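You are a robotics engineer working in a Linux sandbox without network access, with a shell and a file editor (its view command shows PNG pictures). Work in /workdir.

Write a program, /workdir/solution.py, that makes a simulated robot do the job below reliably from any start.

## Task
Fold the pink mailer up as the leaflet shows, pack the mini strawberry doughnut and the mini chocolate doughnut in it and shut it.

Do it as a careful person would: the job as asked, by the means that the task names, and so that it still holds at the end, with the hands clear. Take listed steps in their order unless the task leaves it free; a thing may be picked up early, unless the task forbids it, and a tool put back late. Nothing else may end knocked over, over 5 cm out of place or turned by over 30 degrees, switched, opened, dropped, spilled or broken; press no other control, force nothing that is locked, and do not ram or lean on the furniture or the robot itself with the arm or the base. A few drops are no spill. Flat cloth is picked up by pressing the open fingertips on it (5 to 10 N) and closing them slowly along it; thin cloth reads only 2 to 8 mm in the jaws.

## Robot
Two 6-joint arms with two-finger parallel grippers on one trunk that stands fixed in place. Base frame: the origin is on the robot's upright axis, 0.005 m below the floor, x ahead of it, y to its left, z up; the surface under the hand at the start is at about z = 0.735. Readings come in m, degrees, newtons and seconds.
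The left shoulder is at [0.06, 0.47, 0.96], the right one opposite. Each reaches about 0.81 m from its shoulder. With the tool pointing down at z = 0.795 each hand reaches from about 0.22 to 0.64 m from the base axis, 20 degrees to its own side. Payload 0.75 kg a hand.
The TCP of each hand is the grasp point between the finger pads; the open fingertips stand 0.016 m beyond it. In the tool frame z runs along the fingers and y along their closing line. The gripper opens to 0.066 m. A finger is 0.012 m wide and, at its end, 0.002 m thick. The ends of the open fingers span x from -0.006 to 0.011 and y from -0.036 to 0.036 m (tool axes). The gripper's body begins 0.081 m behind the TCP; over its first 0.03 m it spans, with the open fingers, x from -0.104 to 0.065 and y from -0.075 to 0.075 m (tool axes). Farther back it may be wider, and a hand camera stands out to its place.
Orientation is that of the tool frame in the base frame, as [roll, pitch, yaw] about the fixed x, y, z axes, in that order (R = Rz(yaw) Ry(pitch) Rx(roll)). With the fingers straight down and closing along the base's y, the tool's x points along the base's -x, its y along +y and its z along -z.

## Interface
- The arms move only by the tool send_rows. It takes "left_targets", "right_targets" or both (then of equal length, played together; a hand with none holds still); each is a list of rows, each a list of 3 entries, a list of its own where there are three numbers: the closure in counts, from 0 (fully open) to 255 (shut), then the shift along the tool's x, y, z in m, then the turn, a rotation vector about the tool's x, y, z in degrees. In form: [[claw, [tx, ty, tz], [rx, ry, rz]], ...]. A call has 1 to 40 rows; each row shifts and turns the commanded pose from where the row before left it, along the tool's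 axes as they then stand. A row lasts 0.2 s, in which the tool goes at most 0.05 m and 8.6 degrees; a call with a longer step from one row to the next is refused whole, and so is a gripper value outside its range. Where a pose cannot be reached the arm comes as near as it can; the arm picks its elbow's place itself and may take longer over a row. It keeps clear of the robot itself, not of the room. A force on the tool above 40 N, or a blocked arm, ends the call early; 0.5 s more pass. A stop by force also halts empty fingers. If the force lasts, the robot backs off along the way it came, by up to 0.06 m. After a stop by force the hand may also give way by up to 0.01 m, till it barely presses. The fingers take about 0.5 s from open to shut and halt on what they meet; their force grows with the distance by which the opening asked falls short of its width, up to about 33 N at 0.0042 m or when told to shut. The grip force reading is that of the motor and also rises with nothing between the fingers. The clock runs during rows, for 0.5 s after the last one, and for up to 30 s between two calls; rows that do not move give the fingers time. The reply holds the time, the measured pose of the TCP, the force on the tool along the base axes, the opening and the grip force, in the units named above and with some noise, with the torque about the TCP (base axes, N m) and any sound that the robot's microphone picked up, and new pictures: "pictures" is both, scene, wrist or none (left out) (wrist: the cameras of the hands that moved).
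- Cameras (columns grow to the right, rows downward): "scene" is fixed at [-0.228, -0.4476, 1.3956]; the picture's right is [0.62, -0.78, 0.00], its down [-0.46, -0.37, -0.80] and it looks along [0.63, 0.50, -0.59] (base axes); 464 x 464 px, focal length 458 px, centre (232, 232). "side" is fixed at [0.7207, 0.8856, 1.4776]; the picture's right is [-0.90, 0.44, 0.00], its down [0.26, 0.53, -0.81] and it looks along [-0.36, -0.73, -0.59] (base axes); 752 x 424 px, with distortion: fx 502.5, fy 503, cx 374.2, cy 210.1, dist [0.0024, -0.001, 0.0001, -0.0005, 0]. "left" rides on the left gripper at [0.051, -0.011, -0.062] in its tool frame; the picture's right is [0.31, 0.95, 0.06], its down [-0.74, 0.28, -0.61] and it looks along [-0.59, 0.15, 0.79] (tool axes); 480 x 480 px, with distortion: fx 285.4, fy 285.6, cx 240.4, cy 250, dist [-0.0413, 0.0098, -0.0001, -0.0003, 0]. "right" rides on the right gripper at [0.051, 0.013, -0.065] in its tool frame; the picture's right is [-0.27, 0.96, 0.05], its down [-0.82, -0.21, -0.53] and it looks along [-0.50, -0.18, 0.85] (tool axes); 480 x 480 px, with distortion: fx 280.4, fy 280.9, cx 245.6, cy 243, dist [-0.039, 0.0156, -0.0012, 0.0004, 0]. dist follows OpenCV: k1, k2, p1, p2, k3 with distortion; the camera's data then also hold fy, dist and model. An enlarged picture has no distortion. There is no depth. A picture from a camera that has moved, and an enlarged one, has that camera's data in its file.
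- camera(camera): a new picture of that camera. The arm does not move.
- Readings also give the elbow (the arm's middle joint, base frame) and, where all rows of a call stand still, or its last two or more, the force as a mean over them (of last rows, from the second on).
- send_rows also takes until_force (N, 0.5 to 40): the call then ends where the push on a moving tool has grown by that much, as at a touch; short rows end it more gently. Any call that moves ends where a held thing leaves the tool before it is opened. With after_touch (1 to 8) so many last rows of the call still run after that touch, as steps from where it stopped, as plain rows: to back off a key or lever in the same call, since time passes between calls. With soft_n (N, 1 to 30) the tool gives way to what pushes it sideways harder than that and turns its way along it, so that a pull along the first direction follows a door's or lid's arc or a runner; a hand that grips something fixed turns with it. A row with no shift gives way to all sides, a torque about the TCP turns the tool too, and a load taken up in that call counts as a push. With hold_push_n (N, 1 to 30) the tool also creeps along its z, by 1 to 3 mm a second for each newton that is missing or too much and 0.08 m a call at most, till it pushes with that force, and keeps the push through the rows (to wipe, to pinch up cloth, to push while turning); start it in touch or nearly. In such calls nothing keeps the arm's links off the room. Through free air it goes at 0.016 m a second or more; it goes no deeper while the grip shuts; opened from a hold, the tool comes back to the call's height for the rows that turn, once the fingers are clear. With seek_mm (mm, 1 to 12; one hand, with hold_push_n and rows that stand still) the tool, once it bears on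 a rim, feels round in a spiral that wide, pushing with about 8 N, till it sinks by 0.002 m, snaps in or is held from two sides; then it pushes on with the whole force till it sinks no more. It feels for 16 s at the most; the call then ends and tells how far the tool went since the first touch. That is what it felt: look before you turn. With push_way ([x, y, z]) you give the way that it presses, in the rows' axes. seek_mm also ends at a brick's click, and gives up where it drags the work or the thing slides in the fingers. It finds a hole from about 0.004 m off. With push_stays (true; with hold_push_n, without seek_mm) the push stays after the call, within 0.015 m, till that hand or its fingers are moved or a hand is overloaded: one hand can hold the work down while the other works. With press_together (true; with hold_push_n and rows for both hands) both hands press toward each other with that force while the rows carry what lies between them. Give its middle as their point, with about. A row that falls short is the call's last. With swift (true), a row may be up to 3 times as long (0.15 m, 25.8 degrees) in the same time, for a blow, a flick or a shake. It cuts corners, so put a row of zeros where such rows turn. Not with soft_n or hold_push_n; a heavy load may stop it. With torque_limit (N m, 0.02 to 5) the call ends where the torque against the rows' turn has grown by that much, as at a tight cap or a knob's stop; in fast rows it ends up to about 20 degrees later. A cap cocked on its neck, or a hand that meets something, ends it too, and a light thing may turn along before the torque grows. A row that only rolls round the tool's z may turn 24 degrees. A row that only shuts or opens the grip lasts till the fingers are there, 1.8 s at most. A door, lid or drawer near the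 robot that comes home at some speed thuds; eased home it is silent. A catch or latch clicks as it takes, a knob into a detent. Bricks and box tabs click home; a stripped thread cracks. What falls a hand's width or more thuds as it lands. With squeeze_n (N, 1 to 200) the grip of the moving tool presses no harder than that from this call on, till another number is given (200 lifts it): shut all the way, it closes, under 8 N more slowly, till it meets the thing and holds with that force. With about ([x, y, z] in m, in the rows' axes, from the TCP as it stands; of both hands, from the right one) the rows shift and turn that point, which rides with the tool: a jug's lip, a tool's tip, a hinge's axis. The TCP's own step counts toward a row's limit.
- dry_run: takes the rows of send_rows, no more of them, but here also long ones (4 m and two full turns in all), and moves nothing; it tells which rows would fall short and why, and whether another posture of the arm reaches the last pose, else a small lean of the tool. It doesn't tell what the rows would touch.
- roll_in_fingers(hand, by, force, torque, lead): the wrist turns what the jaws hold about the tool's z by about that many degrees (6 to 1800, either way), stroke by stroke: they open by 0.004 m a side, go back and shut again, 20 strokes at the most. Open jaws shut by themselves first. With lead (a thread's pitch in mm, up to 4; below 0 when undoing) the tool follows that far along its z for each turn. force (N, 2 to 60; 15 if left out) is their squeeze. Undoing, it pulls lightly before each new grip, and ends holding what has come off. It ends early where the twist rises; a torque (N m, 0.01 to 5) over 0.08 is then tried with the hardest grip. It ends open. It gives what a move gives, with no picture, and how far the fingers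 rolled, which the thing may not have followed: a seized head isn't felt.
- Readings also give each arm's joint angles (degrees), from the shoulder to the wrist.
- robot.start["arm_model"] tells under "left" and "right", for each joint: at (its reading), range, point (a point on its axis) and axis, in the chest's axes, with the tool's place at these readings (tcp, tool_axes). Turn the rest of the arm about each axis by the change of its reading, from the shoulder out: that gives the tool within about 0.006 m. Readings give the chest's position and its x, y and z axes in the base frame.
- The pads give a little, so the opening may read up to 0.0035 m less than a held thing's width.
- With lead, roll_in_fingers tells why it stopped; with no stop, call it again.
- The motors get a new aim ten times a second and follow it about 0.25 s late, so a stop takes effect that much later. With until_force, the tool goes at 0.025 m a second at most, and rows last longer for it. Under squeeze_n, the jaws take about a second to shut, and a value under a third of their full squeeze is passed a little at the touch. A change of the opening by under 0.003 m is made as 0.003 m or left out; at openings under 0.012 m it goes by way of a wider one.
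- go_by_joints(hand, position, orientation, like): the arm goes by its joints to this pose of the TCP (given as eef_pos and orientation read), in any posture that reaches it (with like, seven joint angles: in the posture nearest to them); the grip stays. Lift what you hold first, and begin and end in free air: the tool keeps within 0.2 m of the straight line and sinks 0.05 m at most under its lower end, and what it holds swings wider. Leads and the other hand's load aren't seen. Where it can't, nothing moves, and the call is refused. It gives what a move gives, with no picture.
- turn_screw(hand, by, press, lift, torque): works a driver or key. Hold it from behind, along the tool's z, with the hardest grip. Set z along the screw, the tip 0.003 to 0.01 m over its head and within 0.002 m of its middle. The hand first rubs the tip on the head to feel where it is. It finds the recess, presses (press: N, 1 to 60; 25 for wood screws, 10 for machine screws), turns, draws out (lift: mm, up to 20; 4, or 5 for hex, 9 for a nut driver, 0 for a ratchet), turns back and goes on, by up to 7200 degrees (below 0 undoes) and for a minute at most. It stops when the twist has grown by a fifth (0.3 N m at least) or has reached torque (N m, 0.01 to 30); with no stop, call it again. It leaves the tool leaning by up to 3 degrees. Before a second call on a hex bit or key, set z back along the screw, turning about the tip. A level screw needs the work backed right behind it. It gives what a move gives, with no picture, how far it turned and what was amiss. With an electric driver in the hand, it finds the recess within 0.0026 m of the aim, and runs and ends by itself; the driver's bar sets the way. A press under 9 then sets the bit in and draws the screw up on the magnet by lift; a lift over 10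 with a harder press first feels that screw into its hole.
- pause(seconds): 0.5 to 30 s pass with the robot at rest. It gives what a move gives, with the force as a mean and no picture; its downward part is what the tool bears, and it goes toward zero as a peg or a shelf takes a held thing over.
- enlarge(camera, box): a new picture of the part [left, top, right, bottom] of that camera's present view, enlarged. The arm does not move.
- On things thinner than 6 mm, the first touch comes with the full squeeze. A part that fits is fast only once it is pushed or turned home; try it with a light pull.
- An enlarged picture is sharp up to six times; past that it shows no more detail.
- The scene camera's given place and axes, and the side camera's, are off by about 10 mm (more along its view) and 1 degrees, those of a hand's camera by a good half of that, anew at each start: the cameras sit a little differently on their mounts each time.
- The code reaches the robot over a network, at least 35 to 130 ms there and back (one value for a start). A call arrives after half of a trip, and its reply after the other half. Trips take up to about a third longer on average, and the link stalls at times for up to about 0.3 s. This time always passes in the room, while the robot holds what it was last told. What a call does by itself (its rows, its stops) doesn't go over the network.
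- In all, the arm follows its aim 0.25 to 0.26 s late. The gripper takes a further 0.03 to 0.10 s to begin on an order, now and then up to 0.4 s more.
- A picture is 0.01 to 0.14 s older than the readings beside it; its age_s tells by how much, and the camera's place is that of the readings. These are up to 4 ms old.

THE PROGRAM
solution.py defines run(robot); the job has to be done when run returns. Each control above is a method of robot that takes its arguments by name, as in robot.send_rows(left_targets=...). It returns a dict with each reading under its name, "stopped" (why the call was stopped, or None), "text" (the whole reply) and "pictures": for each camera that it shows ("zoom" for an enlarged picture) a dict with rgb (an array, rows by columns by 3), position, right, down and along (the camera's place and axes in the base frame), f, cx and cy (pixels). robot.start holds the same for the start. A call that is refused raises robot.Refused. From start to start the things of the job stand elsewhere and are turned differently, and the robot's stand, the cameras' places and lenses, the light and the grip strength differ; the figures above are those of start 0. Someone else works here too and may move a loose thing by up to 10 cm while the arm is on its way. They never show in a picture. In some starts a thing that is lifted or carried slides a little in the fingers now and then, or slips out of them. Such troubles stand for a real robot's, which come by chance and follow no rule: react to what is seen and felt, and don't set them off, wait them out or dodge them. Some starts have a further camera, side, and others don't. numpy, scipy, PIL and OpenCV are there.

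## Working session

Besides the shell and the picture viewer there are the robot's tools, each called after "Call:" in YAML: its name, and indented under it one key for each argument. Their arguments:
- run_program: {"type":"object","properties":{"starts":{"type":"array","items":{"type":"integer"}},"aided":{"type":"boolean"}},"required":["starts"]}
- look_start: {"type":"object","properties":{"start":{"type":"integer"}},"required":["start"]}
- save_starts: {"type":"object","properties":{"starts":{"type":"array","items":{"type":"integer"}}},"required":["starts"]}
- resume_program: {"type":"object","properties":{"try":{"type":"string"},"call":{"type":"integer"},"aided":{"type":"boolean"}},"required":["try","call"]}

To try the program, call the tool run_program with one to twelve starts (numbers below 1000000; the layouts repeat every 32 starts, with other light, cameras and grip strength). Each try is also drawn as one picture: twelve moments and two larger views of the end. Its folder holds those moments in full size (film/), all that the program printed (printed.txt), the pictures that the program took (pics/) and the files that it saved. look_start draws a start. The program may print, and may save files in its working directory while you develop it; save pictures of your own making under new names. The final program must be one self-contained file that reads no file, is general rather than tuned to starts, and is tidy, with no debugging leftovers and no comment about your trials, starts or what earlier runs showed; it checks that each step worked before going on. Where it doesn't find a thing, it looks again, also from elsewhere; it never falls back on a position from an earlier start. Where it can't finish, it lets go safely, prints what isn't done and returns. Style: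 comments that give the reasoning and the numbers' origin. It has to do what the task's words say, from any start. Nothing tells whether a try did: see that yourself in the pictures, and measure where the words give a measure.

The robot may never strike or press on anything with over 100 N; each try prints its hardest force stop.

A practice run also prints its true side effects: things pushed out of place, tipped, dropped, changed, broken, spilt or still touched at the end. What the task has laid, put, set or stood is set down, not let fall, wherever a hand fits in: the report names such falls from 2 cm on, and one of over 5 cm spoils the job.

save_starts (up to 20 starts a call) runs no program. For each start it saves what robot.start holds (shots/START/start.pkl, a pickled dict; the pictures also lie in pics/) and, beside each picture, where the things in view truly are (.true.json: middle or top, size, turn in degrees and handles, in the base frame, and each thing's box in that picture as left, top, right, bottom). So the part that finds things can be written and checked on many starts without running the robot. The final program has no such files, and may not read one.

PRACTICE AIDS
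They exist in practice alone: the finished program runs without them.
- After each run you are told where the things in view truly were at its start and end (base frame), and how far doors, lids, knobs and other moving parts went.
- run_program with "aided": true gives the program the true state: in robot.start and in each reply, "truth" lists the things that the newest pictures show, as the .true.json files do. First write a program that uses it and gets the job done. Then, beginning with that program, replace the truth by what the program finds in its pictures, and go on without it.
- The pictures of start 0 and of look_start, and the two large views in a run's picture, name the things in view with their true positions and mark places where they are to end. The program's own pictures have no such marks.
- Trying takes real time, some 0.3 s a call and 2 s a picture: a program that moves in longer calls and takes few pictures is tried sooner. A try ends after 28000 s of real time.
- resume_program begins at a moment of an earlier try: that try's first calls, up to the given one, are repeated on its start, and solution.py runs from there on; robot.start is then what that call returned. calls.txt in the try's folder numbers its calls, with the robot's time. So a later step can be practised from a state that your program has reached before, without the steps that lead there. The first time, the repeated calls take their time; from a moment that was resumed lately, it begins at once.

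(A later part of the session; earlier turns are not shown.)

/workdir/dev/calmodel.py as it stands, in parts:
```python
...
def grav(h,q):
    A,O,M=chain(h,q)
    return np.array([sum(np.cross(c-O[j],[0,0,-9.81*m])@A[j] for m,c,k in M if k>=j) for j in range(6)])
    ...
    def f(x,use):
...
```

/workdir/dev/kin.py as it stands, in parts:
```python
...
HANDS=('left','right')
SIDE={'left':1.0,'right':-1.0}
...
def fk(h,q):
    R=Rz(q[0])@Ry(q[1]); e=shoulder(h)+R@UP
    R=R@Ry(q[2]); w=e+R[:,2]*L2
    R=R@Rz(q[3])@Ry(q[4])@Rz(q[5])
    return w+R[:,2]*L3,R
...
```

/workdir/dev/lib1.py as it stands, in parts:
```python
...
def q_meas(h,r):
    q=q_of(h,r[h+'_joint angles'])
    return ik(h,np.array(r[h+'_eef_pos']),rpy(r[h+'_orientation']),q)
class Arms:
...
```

Call:
run_program:
  starts: [12]
  aided: true

```text
start 12: the program crashed; ended at 22 s after 11 calls; force stops 0; side effects: gift is still touched; picture: runs/009_start12/film.png
truly, at the start (base frame, m): pink mailer middle [0.35, -0.019, 0.722], turned -85.0 degrees; mini strawberry doughnut middle [0.432, 0.297, 0.735], turned 90.0 degrees; pink mailer inside top [0.354, -0.019, 0.723], turned -85.0 degrees; mini chocolate doughnut middle [0.451, -0.253, 0.735], turned 1.0 degrees; pink mailer right outer wall middle [0.36, -0.148, 0.722], turned to -0.0 degrees (shut 90.0, open 0.0); pink mailer right front ear middle [0.278, -0.136, 0.722], turned to -0.0 degrees (shut 90.0, open 0.0); pink mailer right wall top middle [0.363, -0.186, 0.722], turned to -0.0 degrees (shut 90.0, open 0.0); pink mailer right inner wall middle [0.366, -0.224, 0.722], turned to -0.0 degrees (shut 90.0, open 0.0); pink mailer left inner wall middle [0.333, 0.186, 0.722], turned to -0.0 degrees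 (shut 90.0, open 0.0); pink mailer left wall top middle [0.336, 0.148, 0.722], turned to -0.0 degrees (shut 90.0, open 0.0); pink mailer right back ear middle [0.44, -0.123, 0.722], turned to 0.0 degrees (shut 90.0, open 0.0); pink mailer left outer wall middle [0.339, 0.11, 0.722], turned to -0.0 degrees (shut 90.0, open 0.0); pink mailer front wall middle [0.267, -0.026, 0.722], turned to -0.0 degrees (shut 90.0, open 0.0); pink mailer left front ear middle [0.26, 0.085, 0.722], turned to -0.0 degrees (shut 90.0, open 0.0); pink mailer left back ear middle [0.422, 0.098, 0.722], turned to 0.0 degrees (shut 90.0, open 0.0); pink mailer back wall middle [0.433, -0.012, 0.722], turned to -0.0 degrees (shut 90.0, open 0.0)
truly, at the end (base frame, m): pink mailer middle [0.35, -0.018, 0.722], turned -85.0 degrees; mini strawberry doughnut middle [0.432, 0.297, 0.735], turned 90.0 degrees; pink mailer inside top [0.354, -0.018, 0.723], turned -85.0 degrees; mini chocolate doughnut middle [0.451, -0.253, 0.735], turned 1.0 degrees; pink mailer right outer wall middle [0.36, -0.147, 0.722], turned to 0.0 degrees (shut 90.0, open 0.0); pink mailer right front ear middle [0.278, -0.135, 0.722], turned to 0.0 degrees (shut 90.0, open 0.0); pink mailer left lid wing middle [0.504, 0.102, 0.722], turned to 0.0 degrees (shut 90.0, open 0.0); pink mailer right wall top middle [0.364, -0.186, 0.722], turned to -0.0 degrees (shut 90.0, open 0.0); pink mailer front wall middle [0.268, -0.025, 0.722], turned to 0.0 degrees (shut 90.0, open 0.0); pink mailer right back ear middle [0.44, -0.122, 0.722], turned to 0.0 degrees (shut 90.0, open 0.0); pink mailer left back ear middle [0.422, 0.099, 0.722], turned to 0.0 degrees (shut 90.0, open 0.0); pink mailer right inner wall middle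 [0.367, -0.224, 0.722], turned to -0.0 degrees (shut 90.0, open 0.0); pink mailer back wall middle [0.433, -0.012, 0.722], turned to -0.0 degrees (shut 90.0, open 0.0); pink mailer lid middle [0.514, -0.005, 0.722], turned to 0.0 degrees (shut 90.0, open 0.0); pink mailer tuck flap middle [0.591, 0.001, 0.722], turned to -0.0 degrees (shut 90.0, open 0.0); pink mailer right lid wing middle [0.521, -0.113, 0.722], turned to 0.0 degrees (shut 90.0, open 0.0)
truly, parts that move: pink mailer right outer wall turns from 90 (shut) to 0 (open) degrees: -0 at the start, -0 to -0 on the way, 0 at the end; pink mailer right front ear turns from 90 (shut) to 0 (open) degrees: -0 at the start, -0 to -0 on the way, 0 at the end; pink mailer right wall top turns from 90 (shut) to 0 (open) degrees: -0 at the start, -0 to -0 on the way, -0 at the end; pink mailer right inner wall turns from 90 (shut) to 0 (open) degrees: -0 at the start, -0 to -0 on the way, -0 at the end; pink mailer left inner wall turns from 90 (shut) to 0 (open) degrees: -0 at the start, -0 to -0 on the way, -0 at the end; pink mailer left wall top turns from 90 (shut) to 0 (open) degrees: -0 at the start, -0 to -0 on the way, 0 at the end; pink mailer right back ear turns from 90 (shut) to 0 (open) degrees: 0 at the start, 0 to 0 on the way, 0 at the end; pink mailer left outer wall turns from 90 (shut) to 0 (open) degrees: -0 at the start, -0 to -0 on the way, -0 at the end
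Traceback (most recent call last):
  File "solution.py", line 166, in run
    x=X(robot,12); back(x)
                   ~~~~^^^
  File "solution.py", line 157, in back
    x.L('pre',(*G(b,l,160),claw(20)),G(b,l),look=True)
    ~~~^^^^^^^^^^^^^^^^^^^^^^^^^^^^^^^^^^^^^^^^^^^^^^^
  File "solution.py", line 130, in L
    def L(s,tag,*way,look=False,step=8,**kw): return s.play(tag,look,left=s.line('left',way,step),**kw)
                                                                          ~~~~~~^^^^^^^^^^^^^^^^^
  File "solution.py", line 77, in line
    q=s.solve(h,p0+(p1-p0)*i/n,R0@Rot.from_rotvec(rv*i/n).as_matrix(),q); out.append((q,c+(c1-c)*i/n))
  File "solution.py", line 65, in solve
    if (q<LO).any() or (q>HI).any() or q[2]<A1+0.03: s.p('!! limit',h,tip,np.degrees(q)); raise RuntimeError('limit')
                                                                                          ^^^^^^^^^^^^^^^^^^^^^^^^^^^
RuntimeError: limit
```

```bash
cd /workdir; dev/last 3 480
```

```text
/workdir/runs/009_start12
over #2 l at[168.8 152.5 38.3] e[-2.2 -2.5 -1.7] F[-1 0 1] w0.0 r at[-21.4 -72.4 42.3] e[0.6 -0.4 2.3] F[-1 1 1] w0.0
hold #3 r at[-20.5 -73.8 21.5] e[1.5 -1.8 1.1] F[-3 -2 2] w0.0
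hold #4 r at[-19.5 -72.3 7.8] e[2.5 -0.3 2.4] F[-1 -1 2] w0.0
press #5 r at[-19.2 -71.8 6.7] e[2.8 0.2 1.3] F[-2 -3 7] w0.0
down #6 l at[169.3 150.3 8.3] e[-1.7 -1.7 0.3] F[-3 3 2] w0.0
down #7 l at[169.6 149.5 1.1] e[-1.4 -2.5 1.1] F[-4 2 2] w0.0
in #8 l at[171.1 144.7 1] e[0.1 1.2 1] F[-5 6 4] w0.0
 box [0.1 1 1.5] -85.0 0 
arc #9 l at[166.9 106 51.4] e[-4.1 1.4 -5.6] F[-3 2 -0] w0.0
 box [0.1 1 1.5] -85.0 0 
off #12 l at[168.6 115.3 67.7] e[-2.4 0.7 -4.3] F[3 -4 -3] w0.0
 box [0.1 1 1.5] -85.0 0 
!! limit left [171 156.1 7.2] [-14.8 69.3 83.5 -101.9 76.3 64.1]
```

```bash
cd /workdir; cat dev/kin.py dev/lib1.py > solution.py; cat >> solution.py <<'E'
def run(robot):
    A=Arms(robot); D=[]
    for base in([-25,5,100,10,70,0],[-35,35,60,-40,50,60],[-30,50,30,50,85,-90]):
        Q={h:np.radians(base)*[SIDE[h],1,1,SIDE[h],1,SIDE[h]] for h in HANDS}
        for h in HANDS:
            p,R=fk(h,Q[h]); m=-SIDE[h]; d=np.degrees(Q[h])
            r=robot.go_by_joints(hand=h,position=p.tolist(),orientation=Rot.from_matrix(R).as_euler('xyz',degrees=True).tolist(),like=[d[0]*m,d[1],0,d[2],d[3]*m,d[4],d[5]*m]); A.q[h]=Q[h]
        for sgn in([1,-1,-1,1,1,1],[-1,1,1,-1,-1,-1],[1,-1,1,-1,1,1],[-1,1,-1,1,-1,-1]):
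            for amt,n in((1,1),(1,1),(1,1),(1,1),(3,5),(3,3)):
                rows={h+'_targets':sum([A.rows(h,A.q[h]+np.radians(sgn)*amt/n) for i in range(n)],[]) for h in HANDS}
                r=robot.send_rows(**rows)
                for h in HANDS: D.append((h,sgn,A.q[h],q_meas(h,r)))
    pickle.dump(D,open('f.pkl','wb'))
E
```

```text
(no output)
```

Call:
run_program:
  starts: [12,15]

```text
start 12: the program ran to its end; ended at 91 s after 78 calls; force stops 0; side effects: none; picture: runs/010_start12/film.png
truly, at the start (base frame, m): pink mailer middle [0.35, -0.019, 0.722], turned -85.0 degrees; mini strawberry doughnut middle [0.432, 0.297, 0.735], turned 90.0 degrees; pink mailer inside top [0.354, -0.019, 0.723], turned -85.0 degrees; mini chocolate doughnut middle [0.451, -0.253, 0.735], turned 1.0 degrees; pink mailer right outer wall middle [0.36, -0.148, 0.722], turned to -0.0 degrees (shut 90.0, open 0.0); pink mailer right front ear middle [0.278, -0.136, 0.722], turned to -0.0 degrees (shut 90.0, open 0.0); pink mailer right wall top middle [0.363, -0.186, 0.722], turned to -0.0 degrees (shut 90.0, open 0.0); pink mailer right inner wall middle [0.366, -0.224, 0.722], turned to -0.0 degrees (shut 90.0, open 0.0); pink mailer left inner wall middle [0.333, 0.186, 0.722], turned to -0.0 degrees (shut 90.0, open 0.0); pink mailer left wall top middle [0.336, 0.148, 0.722], turned to -0.0 degrees (shut 90.0, open 0.0); pink mailer right back ear middle [0.44, -0.123, 0.722], turned to 0.0 degrees (shut 90.0, open 0.0); pink mailer left outer wall middle [0.339, 0.11, 0.722], turned to -0.0 degrees (shut 90.0, open 0.0); pink mailer front wall middle [0.267, -0.026, 0.722], turned to -0.0 degrees (shut 90.0, open 0.0); pink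 mailer left front ear middle [0.26, 0.085, 0.722], turned to -0.0 degrees (shut 90.0, open 0.0); pink mailer left back ear middle [0.422, 0.098, 0.722], turned to 0.0 degrees (shut 90.0, open 0.0); pink mailer back wall middle [0.433, -0.012, 0.722], turned to -0.0 degrees (shut 90.0, open 0.0)
truly, at the end (base frame, m): pink mailer middle [0.35, -0.019, 0.722], turned -85.0 degrees; mini strawberry doughnut middle [0.432, 0.297, 0.735], turned 90.0 degrees; pink mailer inside top [0.354, -0.019, 0.723], turned -85.0 degrees; mini chocolate doughnut middle [0.451, -0.253, 0.735], turned 1.0 degrees; leaflet middle [0.73, 0.043, 0.853], turned -82.0 degrees; pink mailer right lid wing middle [0.521, -0.113, 0.722], turned to 0.0 degrees (shut 90.0, open 0.0); pink mailer left lid wing middle [0.504, 0.102, 0.722], turned to 0.0 degrees (shut 90.0, open 0.0); pink mailer right back ear middle [0.44, -0.123, 0.722], turned to 0.0 degrees (shut 90.0, open 0.0); pink mailer right inner wall middle [0.366, -0.224, 0.722], turned to -0.0 degrees (shut 90.0, open 0.0); pink mailer tuck flap middle [0.591, 0.001, 0.722], turned to -0.0 degrees (shut 90.0, open 0.0); pink mailer left back ear middle [0.422, 0.098, 0.722], turned to 0.0 degrees (shut 90.0, open 0.0); pink mailer right wall top middle [0.363, -0.186, 0.722], turned to -0.0 degrees (shut 90.0, open 0.0); pink mailer lid middle [0.514, -0.006, 0.722], turned to -0.0 degrees (shut 90.0, open 0.0)
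truly, parts that move: pink mailer right outer wall turns from 90 (shut) to 0 (open) degrees: -0 at the start, -0 to -0 on the way, -0 at the end; pink mailer right front ear turns from 90 (shut) to 0 (open) degrees: -0 at the start, -0 to -0 on the way, -0 at the end; pink mailer right wall top turns from 90 (shut) to 0 (open) degrees: -0 at the start, -0 to -0 on the way, -0 at the end; pink mailer right inner wall turns from 90 (shut) to 0 (open) degrees: -0 at the start, -0 to -0 on the way, -0 at the end; pink mailer left inner wall turns from 90 (shut) to 0 (open) degrees: -0 at the start, -0 to -0 on the way, -0 at the end; pink mailer left wall top turns from 90 (shut) to 0 (open) degrees: -0 at the start, -0 to -0 on the way, -0 at the end; pink mailer right back ear turns from 90 (shut) to 0 (open) degrees: 0 at the start, 0 to 0 on the way, 0 at the end; pink mailer left outer wall turns from 90 (shut) to 0 (open) degrees: -0 at the start, -0 to -0 on the way, -0 at the end

start 15: the program ran to its end; ended at 88 s after 78 calls; force stops 0; side effects: none; picture: runs/010_start15/film.png
truly, at the start (base frame, m): pink mailer middle [0.348, -0.014, 0.739], turned -94.0 degrees; mini strawberry doughnut middle [0.525, 0.249, 0.752], turned -111.0 degrees; pink mailer inside top [0.352, -0.014, 0.741], turned -94.0 degrees; mini chocolate doughnut middle [0.4, -0.338, 0.752], turned -46.0 degrees; pink mailer right inner wall middle [0.334, -0.219, 0.739], turned to -0.0 degrees (shut 90.0, open 0.0); pink mailer right wall top middle [0.337, -0.181, 0.739], turned to -0.0 degrees (shut 90.0, open 0.0); pink mailer right outer wall middle [0.339, -0.142, 0.739], turned to -0.0 degrees (shut 90.0, open 0.0); pink mailer left wall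 top middle [0.36, 0.154, 0.739], turned to -0.0 degrees (shut 90.0, open 0.0); pink mailer left outer wall middle [0.357, 0.115, 0.739], turned to -0.0 degrees (shut 90.0, open 0.0); pink mailer right back ear middle [0.422, -0.13, 0.739], turned to 0.0 degrees (shut 90.0, open 0.0); pink mailer left inner wall middle [0.362, 0.192, 0.739], turned to -0.0 degrees (shut 90.0, open 0.0); pink mailer left front ear middle [0.275, 0.102, 0.739], turned to -0.0 degrees (shut 90.0, open 0.0); pink mailer right front ear middle [0.259, -0.119, 0.739], turned to -0.0 degrees (shut 90.0, open 0.0); pink mailer left back ear middle [0.437, 0.091, 0.739], turned to 0.0 degrees (shut 90.0, open 0.0); pink mailer right lid wing middle [0.504, -0.132, 0.739], turned to 0.0 degrees (shut 90.0, open 0.0); pink mailer front wall middle [0.266, -0.008, 0.739], turned to -0.0 degrees (shut 90.0, open 0.0)
truly, at the end (base frame, m): pink mailer middle [0.348, -0.014, 0.739], turned -94.0 degrees; mini strawberry doughnut middle [0.525, 0.249, 0.752], turned -111.0 degrees; pink mailer inside top [0.352, -0.014, 0.741], turned -94.0 degrees; mini chocolate doughnut middle [0.4, -0.338, 0.752], turned -46.0 degrees; leaflet middle [0.742, -0.075, 0.871], turned -95.0 degrees; pink mailer right lid wing middle [0.504, -0.132, 0.739], turned to 0.0 degrees (shut 90.0, open 0.0); door lever middle [0.953, 0.537, 1.029], turned to -0.0 degrees (shut 0.0, open 40.0); pink mailer left lid wing middle [0.518, 0.083, 0.739], turned to 0.0 degrees (shut 90.0, open 0.0); pink mailer tuck flap middle [0.59, -0.03, 0.739], turned to -0.0 degrees (shut 90.0, open 0.0); pink mailer right back ear middle [0.422, -0.13, 0.739], turned to 0.0 degrees (shut 90.0, open 0.0); pink mailer left back ear middle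 [0.437, 0.091, 0.739], turned to 0.0 degrees (shut 90.0, open 0.0); pink mailer lid middle [0.512, -0.025, 0.739], turned to -0.0 degrees (shut 90.0, open 0.0); pink mailer left inner wall middle [0.362, 0.192, 0.739], turned to -0.0 degrees (shut 90.0, open 0.0); pink mailer left wall top middle [0.36, 0.154, 0.739], turned to -0.0 degrees (shut 90.0, open 0.0); pink mailer right inner wall middle [0.334, -0.219, 0.739], turned to -0.0 degrees (shut 90.0, open 0.0); pink mailer right wall top middle [0.337, -0.181, 0.739], turned to -0.0 degrees (shut 90.0, open 0.0)
truly, parts that move: pink mailer right inner wall turns from 90 (shut) to 0 (open) degrees: -0 at the start, -0 to -0 on the way, -0 at the end; pink mailer right wall top turns from 90 (shut) to 0 (open) degrees: -0 at the start, -0 to -0 on the way, -0 at the end; pink mailer right outer wall turns from 90 (shut) to 0 (open) degrees: -0 at the start, -0 to -0 on the way, -0 at the end; pink mailer left wall top turns from 90 (shut) to 0 (open) degrees: -0 at the start, -0 to -0 on the way, -0 at the end; pink mailer left outer wall turns from 90 (shut) to 0 (open) degrees: -0 at the start, -0 to -0 on the way, -0 at the end; pink mailer right back ear turns from 90 (shut) to 0 (open) degrees: 0 at the start, 0 to 0 on the way, 0 at the end; pink mailer left inner wall turns from 90 (shut) to 0 (open) degrees: -0 at the start, -0 to -0 on the way, -0 at the end; pink mailer left front ear turns from 90 (shut) to 0 (open) degrees: -0 at the start, -0 to -0 on the way, -0 at the end
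```

```bash
cd /workdir; python3 - <<'E'
src=open('dev/calmodel.py').read().split('for run in')[0]; exec(src)
for s in(12,15):
  D=pickle.load(open(f'runs/010_start{s}/f.pkl','rb'))
  for H in HANDS:
    d=[x for x in D if x[0]==H]; E=np.degrees([x[2]-x[3] for x in d]).reshape(3,4,6,6); S=np.array([x[1] for x in d]).reshape(3,4,6,6)
    if s==12 and H=='left': print(E[1,:2].reshape(-1,6))
    for b in range(3):
        e=E[b,:,3:].reshape(-1,6); g=S[b,:,3:].reshape(-1,6)
        print(s,H[0],'g',grav(H,d[b*24+3][3])[1:5],'+',np.array([e[g[:,j]>0,j].mean() for j in range(6)]),'-',np.array([e[g[:,j]<0,j].mean() for j in range(6)]))
E
```

```text
[[ 0.12 -1.35 -0.62 -0.19 -0.33  0.45]
 [ 0.3  -2.3  -1.21 -0.22  0.43  0.37]
 [ 0.21 -2.62 -1.31  0.2   0.31 -0.  ]
 [ 0.16 -2.6  -1.23  0.04  0.2   0.26]
 [ 0.19 -2.69 -1.12  0.01  0.35 -0.01]
 [ 0.06 -2.82 -0.82  0.07  0.16  0.31]
 [-0.13 -1.75  0.15 -0.35 -0.46 -0.05]
 [-0.2  -0.78  0.51 -0.55 -0.55 -0.04]
 [-0.11 -0.2  -0.23 -0.56 -0.17 -0.33]
 [-0.06 -0.48  0.11 -0.22 -0.11 -0.37]
 [-0.23 -0.6   0.6  -0.61 -0.6  -0.15]
 [-0.14 -0.26 -0.07 -0.43 -0.13 -0.46]]
12 l g [ 5.27  3.88 -0.15  0.22] + [ 0.19 -0.03  0.09  0.33  0.27  0.09] - [-0.2  -1.87 -0.9  -0.17 -0.29 -0.19]
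12 l g [8.54 4.21 0.46 0.41] + [ 0.2  -0.38  0.18  0.13  0.28  0.21] - [-0.2  -2.72 -1.09 -0.48 -0.24 -0.38]
12 l g [ 9.04  3.7  -0.7   0.21] + [ 0.2  -0.33 -0.96  0.5   0.19  0.21] - [-0.22 -2.68 -0.54  0.1   0.07  0.23]
12 r g [5.22 3.88 0.08 0.23] + [ 0.19  0.   -0.11  0.15  0.2   0.28] - [-0.18 -1.76 -0.93 -0.32 -0.1  -0.06]
12 r g [ 8.53  4.22 -0.49  0.37] + [ 0.12 -0.42  0.04  0.59  0.29  0.26] - [-0.18 -2.54 -0.94 -0.01 -0.43 -0.24]
12 r g [9.1  3.69 0.64 0.2 ] + [ 0.11 -0.24 -0.66 -0.17  0.45 -0.12] - [-0.1  -2.38 -1.3  -0.6  -0.03 -0.3 ]
15 l g [ 5.24  3.88 -0.16  0.22] + [ 0.15  0.04 -0.11  0.36  0.29  0.03] - [-0.21 -1.76 -0.84 -0.19 -0.2  -0.15]
15 l g [8.57 4.21 0.46 0.41] + [ 0.16 -0.39  0.32  0.15 -0.02  0.25] - [-0.26 -2.82 -0.79 -0.48 -0.43 -0.36]
15 l g [ 9.04  3.7  -0.7   0.21] + [ 0.19 -0.64 -0.05  0.57  0.6   0.65] - [-0.19 -2.3  -1.27  0.11 -0.46 -0.19]
15 r g [5.24 3.88 0.09 0.23] + [ 0.11  0.03 -0.06  0.17  0.24  0.09] - [-0.16 -1.88 -0.8  -0.25 -0.24 -0.12]
15 r g [ 8.58  4.22 -0.49  0.38] + [ 0.15 -0.2  -0.09  0.52  0.15  0.08] - [-0.11 -2.85 -0.63 -0.02 -0.44 -0.21]
15 r g [9.09 3.71 0.65 0.19] + [ 0.11 -0.3  -0.21 -0.11  0.3   0.05] - [-0.06 -2.81 -0.98 -0.58 -0.18 -0.14]
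```

```bash
cd /workdir && ls dev runs
```

```text
dev:
calfit.py
calmodel.py
e1.py
geom0.py
kin.py
last
lib0.py
lib1.py
lib2.py
mk
mont.py
outline.py

runs:
003_start0
004_start12
005_start12
005_start15
006_start12
006_start15
007_start12
008_start12
009_start12
010_start12
010_start15
```

```bash
cd /workdir && cat dev/kin.py dev/lib2.py dev/mk dev/last
```

```text
import json, time, pickle
import numpy as np, cv2
from scipy.spatial.transform import Rotation as Rot
HANDS=('left','right')
SIDE={'left':1.0,'right':-1.0}
def rpy(o): return Rot.from_euler('xyz', o, degrees=True).as_matrix()
def unit(v): v=np.asarray(v,float); return v/np.linalg.norm(v)
def frame(z,y):
    z=unit(z); y=np.asarray(y,float); y=unit(y-z*(y@z)); return np.column_stack([np.cross(y,z),y,z])
def Rx(a): c,s=np.cos(a),np.sin(a); return np.array([[1,0,0],[0,c,-s],[0,s,c]])
def Ry(a): c,s=np.cos(a),np.sin(a); return np.array([[c,0,s],[0,1,0],[-s,0,c]])
def Rz(a): c,s=np.cos(a),np.sin(a); return np.array([[c,-s,0],[s,c,0],[0,0,1]])
UP=np.array([0.05955,0,0.3]); L1=np.linalg.norm(UP); A1=np.arctan2(UP[0],UP[2]); L2=0.3; L3=0.2
def shoulder(h): return np.array([0.06,0.47*SIDE[h],0.9602])
def fk(h,q):
    R=Rz(q[0])@Ry(q[1]); e=shoulder(h)+R@UP
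    R=R@Ry(q[2]); w=e+R[:,2]*L2
    R=R@Rz(q[3])@Ry(q[4])@Rz(q[5])
    return w+R[:,2]*L3,R
def q_of(h,j):
    m=-SIDE[h]
    return np.radians([j[0]*m,j[1],j[3],j[4]*m,j[5],j[6]*m])
def ik(h,p,R,like=None):
    w=p-R[:,2]*L3-shoulder(h); q0=np.arctan2(w[1],w[0]); r=np.hypot(w[0],w[1]); d=min(np.hypot(r,w[2]),L1+L2-1e-5)
    a=np.arctan2(r,w[2]); b=np.arccos((L1*L1+d*d-L2*L2)/(2*L1*d)); c=np.arccos((L2*L2+d*d-L1*L1)/(2*L2*d))
    q1=a-b-A1; q2=a+c-q1
    M=(Rz(q0)@Ry(q1+q2)).T@R
    q4=np.arccos(np.clip(M[2,2],-1,1)); q3=np.arctan2(M[1,2],M[0,2]); q5=np.arctan2(M[2,1],-M[2,0])
    q=np.array([q0,q1,q2,q3,q4,q5])
    if like is not None:
        alt=q.copy(); alt[3]+=np.pi; alt[4]*=-1; alt[5]+=np.pi
        c=[like+(x-like+np.pi)%(2*np.pi)-np.pi for x in(q,alt)]
        q=min(c,key=lambda x:np.abs(x-like).sum())
    return q
np.set_printoptions(suppress=True,linewidth=200,precision=1)
CAL={12:{'left':([0.78,-0.39,0.41,-2.99,0.81,-0.48],[4.58,3.47,-0.12]),'right':([-0.25,0.29,-0.41,0.67,-0.06,-0.56],[-2.33,-0.58,-0.17])},
     15:{'left':([-0.41,-0.13,-0.48,0.66,-0.63,0.06],[-3.24,1.1,-2.51]),'right':([-0.48,-0.24,0.45,1.22,-0.29,0.6],[-0.18,-0.92,-0.69])}}
TIP=np.array([0.0021,0,0.016])
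KJ=np.array([100,265,227,25,80,10.])
LAGP=np.radians([.15,.45,.45,.25,.2,.2]); LAGM=-np.radians([.15,1.45,.3,.25,.35,.2])
LO=np.radians([-170,-100,4,-170,-100,-170]); HI=np.radians([170,69,175,170,124,170])
SHORT={'front wall':'F','back wall':'B','lid':'lid','tuck flap':'flap'}
for a,b in(('left','L'),('right','R')):
    for c,d in(('front ear','fe'),('back ear','be'),('outer wall','out'),('wall top','top'),('inner wall','in'),('lid wing','wing')): SHORT[a+' '+c]=b+d
def q_meas(h,r):
    q=q_of(h,r[h+'_joint angles'])
    return ik(h,np.array(r[h+'_eef_pos']),rpy(r[h+'_orientation']),q)
def dirv(az,el): az,el=np.radians([az,el]); return np.array([np.cos(az)*np.cos(el),np.sin(az)*np.cos(el),-np.sin(el)])
class X:
    """Experiment driver; poses in mm in the blank's frame, z from the table."""
    def __init__(s,robot,start):
        s.robot=robot; s.last=robot.start; s.out=open('log.txt','w')
        s.off={h:np.radians(CAL[start][h][0]) for h in HANDS}; s.sh={h:np.array(CAL[start][h][1])/1e3 for h in HANDS}
        s.q={h:q_meas(h,robot.start) for h in HANDS}; s.qc=dict(s.q); s.lag={h:np.zeros(6) for h in HANDS}
        s.F={h:np.zeros(3) for h in HANDS}; s.c={h:(0 if robot.start[h+'_width']>0.06 else 255) for h in HANDS}; s.T={}; s.take(robot.start); s.zt={12:0.7205,15:0.7378}[start]; s.reframe()
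    def take(s,r):
        s.seen=[]
        for t in r.get('truth') or []:
            n=SHORT.get(t['name'][12:],t['name']) if t['name'].startswith('pink') else t['name']; s.T[n]=t; s.seen.append(n)
    def reframe(s):
        m=s.T['pink mailer']; s.C=np.array(m['centre'][:2]+[s.zt]); s.Rm=Rz(np.radians(m['yaw']+90))
    def p(s,*a): print(*a,file=s.out,flush=True)
    def solve(s,h,tip,R,like):
        R=s.Rm@R; q=ik(h,s.C+s.Rm@np.array(tip,float)/1e3-R@TIP-s.sh[h],R,like+s.off[h])-s.off[h]
        if (q<LO).any() or (q>HI).any() or q[2]<A1+0.03: s.p('!! limit',h,tip,np.degrees(q)); raise RuntimeError('limit')
        return q
    def pose(s,h,q=None):
        p,R=fk(h,(s.q[h] if q is None else q)+s.off[h]); return s.Rm.T@(p+R@TIP+s.sh[h]-s.C)*1e3,s.Rm.T@R
    def line(s,h,way,step=8,ang=5):
        """way: list of (tip,R[,claw]); returns [(q,claw)]"""
        out=[]; q=s.q[h]; p0,R0=s.pose(h); c=s.c[h]
        for w in way:
            p1=p0 if w[0] is None else np.array(w[0],float); R1=R0 if len(w)<2 or w[1] is None else w[1]; c1=w[2] if len(w)>2 else c
            rv=Rot.from_matrix(R0.T@R1).as_rotvec()
            n=int(max(1,np.ceil(np.linalg.norm(p1-p0)/step),np.ceil(np.degrees(np.linalg.norm(rv))/ang)))
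            for i in range(1,n+1):
                q=s.solve(h,p0+(p1-p0)*i/n,R0@Rot.from_rotvec(rv*i/n).as_matrix(),q); out.append((q,c+(c1-c)*i/n))
            p0,R0,c=p1,R1,c1
        return out
    def joint(s,h,tip,R,c=None,like=None):
        c=s.c[h] if c is None else c
        R_=s.Rm@R; q=ik(h,s.C+s.Rm@np.array(tip,float)/1e3-R_@TIP,R_); q=s.solve(h,tip,R,q if like is None else like)
        n=max(1,int(np.ceil(np.abs(q-s.q[h]).max()/np.radians(7))))
        while True:
            Q=[s.q[h]+(q-s.q[h])*i/n for i in range(n+1)]; P=[fk(h,x) for x in Q]
            if all(np.linalg.norm(a[0]-b[0])<0.03 and Rot.from_matrix(a[1].T@b[1]).magnitude()<0.1 for a,b in zip(P,P[1:])): return [(x,c) for x in Q[1:]]
            n+=1
    def play(s,tag='',look=False,rest=1,left=None,right=None,**kw):
        paths={h:p for h,p in(('left',left),('right',right)) if p}
        n=max(len(p) for p in paths.values())+rest; rows={}
        for h,path in paths.items():
            path=path+[path[-1]]*(n-len(path)); rows[h]=[]
            for q,c in path:
                d=q-s.q[h]; s.lag[h]=np.clip(s.lag[h]+d*4,LAGM,LAGP)
                a=fk(h,s.qc[h]); s.q[h]=q; s.qc[h]=q+s.lag[h]+s.ff(h,q); b=fk(h,s.qc[h]); s.c[h]=c
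                rows[h].append([float(c),(a[1].T@(b[0]-a[0])).tolist(),Rot.from_matrix(a[1].T@b[1]).as_rotvec(degrees=True).tolist()])
        for i in range(0,n,40):
            r=s.robot.send_rows(**{h+'_targets':v[i:i+40] for h,v in rows.items()},pictures='scene' if look and i+40>=n else 'none',**kw); s.last=r
            extra=[l for l in r['text'].split('\n') if not l.startswith(('t:','left_','right_','chest','left joints','right joints','stops so far'))]
            if extra: s.p('  >>',extra)
            if r['stopped']:
                for h in rows: s.q[h]=s.qc[h]=q_meas(h,r); s.lag[h]*=0
                break
        s.p('%s #%d'%(tag,s.robot._n),*['%s at%s e%s F%s w%.1f'%(h[0],s.pose(h,q_meas(h,r))[0],s.pose(h,q_meas(h,r))[0]-s.pose(h)[0],(s.Rm.T@r[h+'_ft_force']).round(),r[h+'_width']*1e3) for h in rows])
        if look: s.take(r); s.state()
        if look==2: s.zoom()
        return r
    def ff(s,h,q):
        if not s.F[h].any(): return 0
        f=lambda q:(lambda p,R:p+R@TIP)(*fk(h,q)); J=np.array([(f(q+e*1e-5)-f(q))/1e-5 for e in np.eye(6)])
        return J@(s.Rm@s.F[h])/KJ
    def hold(s,h,uv,R,z=2.7,F=6):
        z+=max(0,-min((R@[a,b,0])[2] for a in(-5,5) for b in(-1.5,1.5)))
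        s.play('hold',**{h:s.line(h,[((*uv,z+15),R)])}); s.play('hold',**{h:s.line(h,[((*uv,z),R)],step=3)})
        s.F[h]=np.array([0,0,-F]); s.play('press',**{h:s.line(h,[(None,)])})
    def free(s,h,up=60):
        s.F[h]=np.zeros(3); s.play('free',**{h:s.line(h,[(None,),(s.pose(h)[0]+[0,0,up],)])})
    def state(s):
        m=s.T['pink mailer']
        s.p('     box',s.Rm.T@(m['centre']-s.C)*1e3,m['yaw'],m['tilt'],'' if 'pink mailer' in s.seen else '(old)',' '.join('%s=%.0f'%(k,s.T[k]['now']) for k in sorted(s.seen) if 'now' in s.T[k] and abs(s.T[k]['now'])>=0.5))
    def zoom(s,cams=('scene','side'),at=(20,0,40),hw=0.24):
        for cn in cams:
            cam=s.cams[cn]; P=s.C+s.Rm@np.array(at)/1e3; d=P-cam['position']; z=d@cam['along']
            c=np.array([d@cam['right']/z*cam['f']+cam['cx'],d@cam['down']/z*cam['f']+cam['cy']]); w=hw/z*cam['f']; H,W=cam['rgb'].shape[:2]
            s.robot.enlarge(camera=cn,box=[max(0,c[0]-w),max(0,c[1]-w),min(W,c[0]+w),min(H,c[1]+w)])
    @property
    def cams(s):
        if not hasattr(s,'_c'): s._c={cn:s.robot.start['pictures'].get(cn) or s.robot.camera(camera=cn)['pictures'][cn] for cn in('scene','side')}
        return s._c
    def L(s,tag,*way,look=False,step=8,**kw): return s.play(tag,look,left=s.line('left',way,step),**kw)
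    def R(s,tag,*way,look=False,step=8,**kw): return s.play(tag,look,right=s.line('right',way,step),**kw)

def T_(R=np.eye(3),p=(0,0,0)):
    T=np.eye(4); T[:3,:3]=R; T[:3,3]=p; return T
def hinge(p,axis,deg):
    R=Rot.from_rotvec(np.array(axis,float)*np.radians(deg)).as_matrix(); p=np.array([*p,1.35]); return T_(R,p-R@p)
def Tback(b): return hinge((47.4,0),(0,-1,0),b)
def Tlid(b,l): return Tback(b)@hinge((118.5,0),(0,-1,0),l)
def Tflap(b,l,f): return Tlid(b,l)@hinge((210,0),(0,-1,0),f)
def Twing(b,l,w,sg): return Tlid(b,l)@hinge((0,82*sg),(sg,0,0),w)
def Tfront(a): return hinge((-47.4,0),(0,1,0),a)
def Tin(o,t,i,sg): return hinge((0,93.2*sg),(sg,0,0),o)@hinge((0,164.3*sg),(sg,0,0),t)@hinge((0,171.15*sg),(sg,0,0),i)
def ap(T,p): return T[:3,:3]@np.array(p,float)+T[:3,3]
def claw(w): return 255*(1-w/66.)
#!/bin/sh
cat /workdir/dev/kin.py /workdir/dev/lib2.py - > /workdir/solution.py
#!/bin/sh
# prints log of the newest run and makes a montage of its zooms
d=$(ls -d /workdir/runs/* | sort -V | tail -1); echo $d; cat $d/log.txt | sed 's/  */ /g; s/\[ /[/g; s/ \]/]/g; s/\. / /g; s/\.\]/]/g'
ls $d/pics/*zoom.png >/dev/null 2>&1 && python3 /workdir/dev/mont.py /workdir/pics/m.png ${1:-4} ${2:-400} $d/pics/*zoom.png
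```

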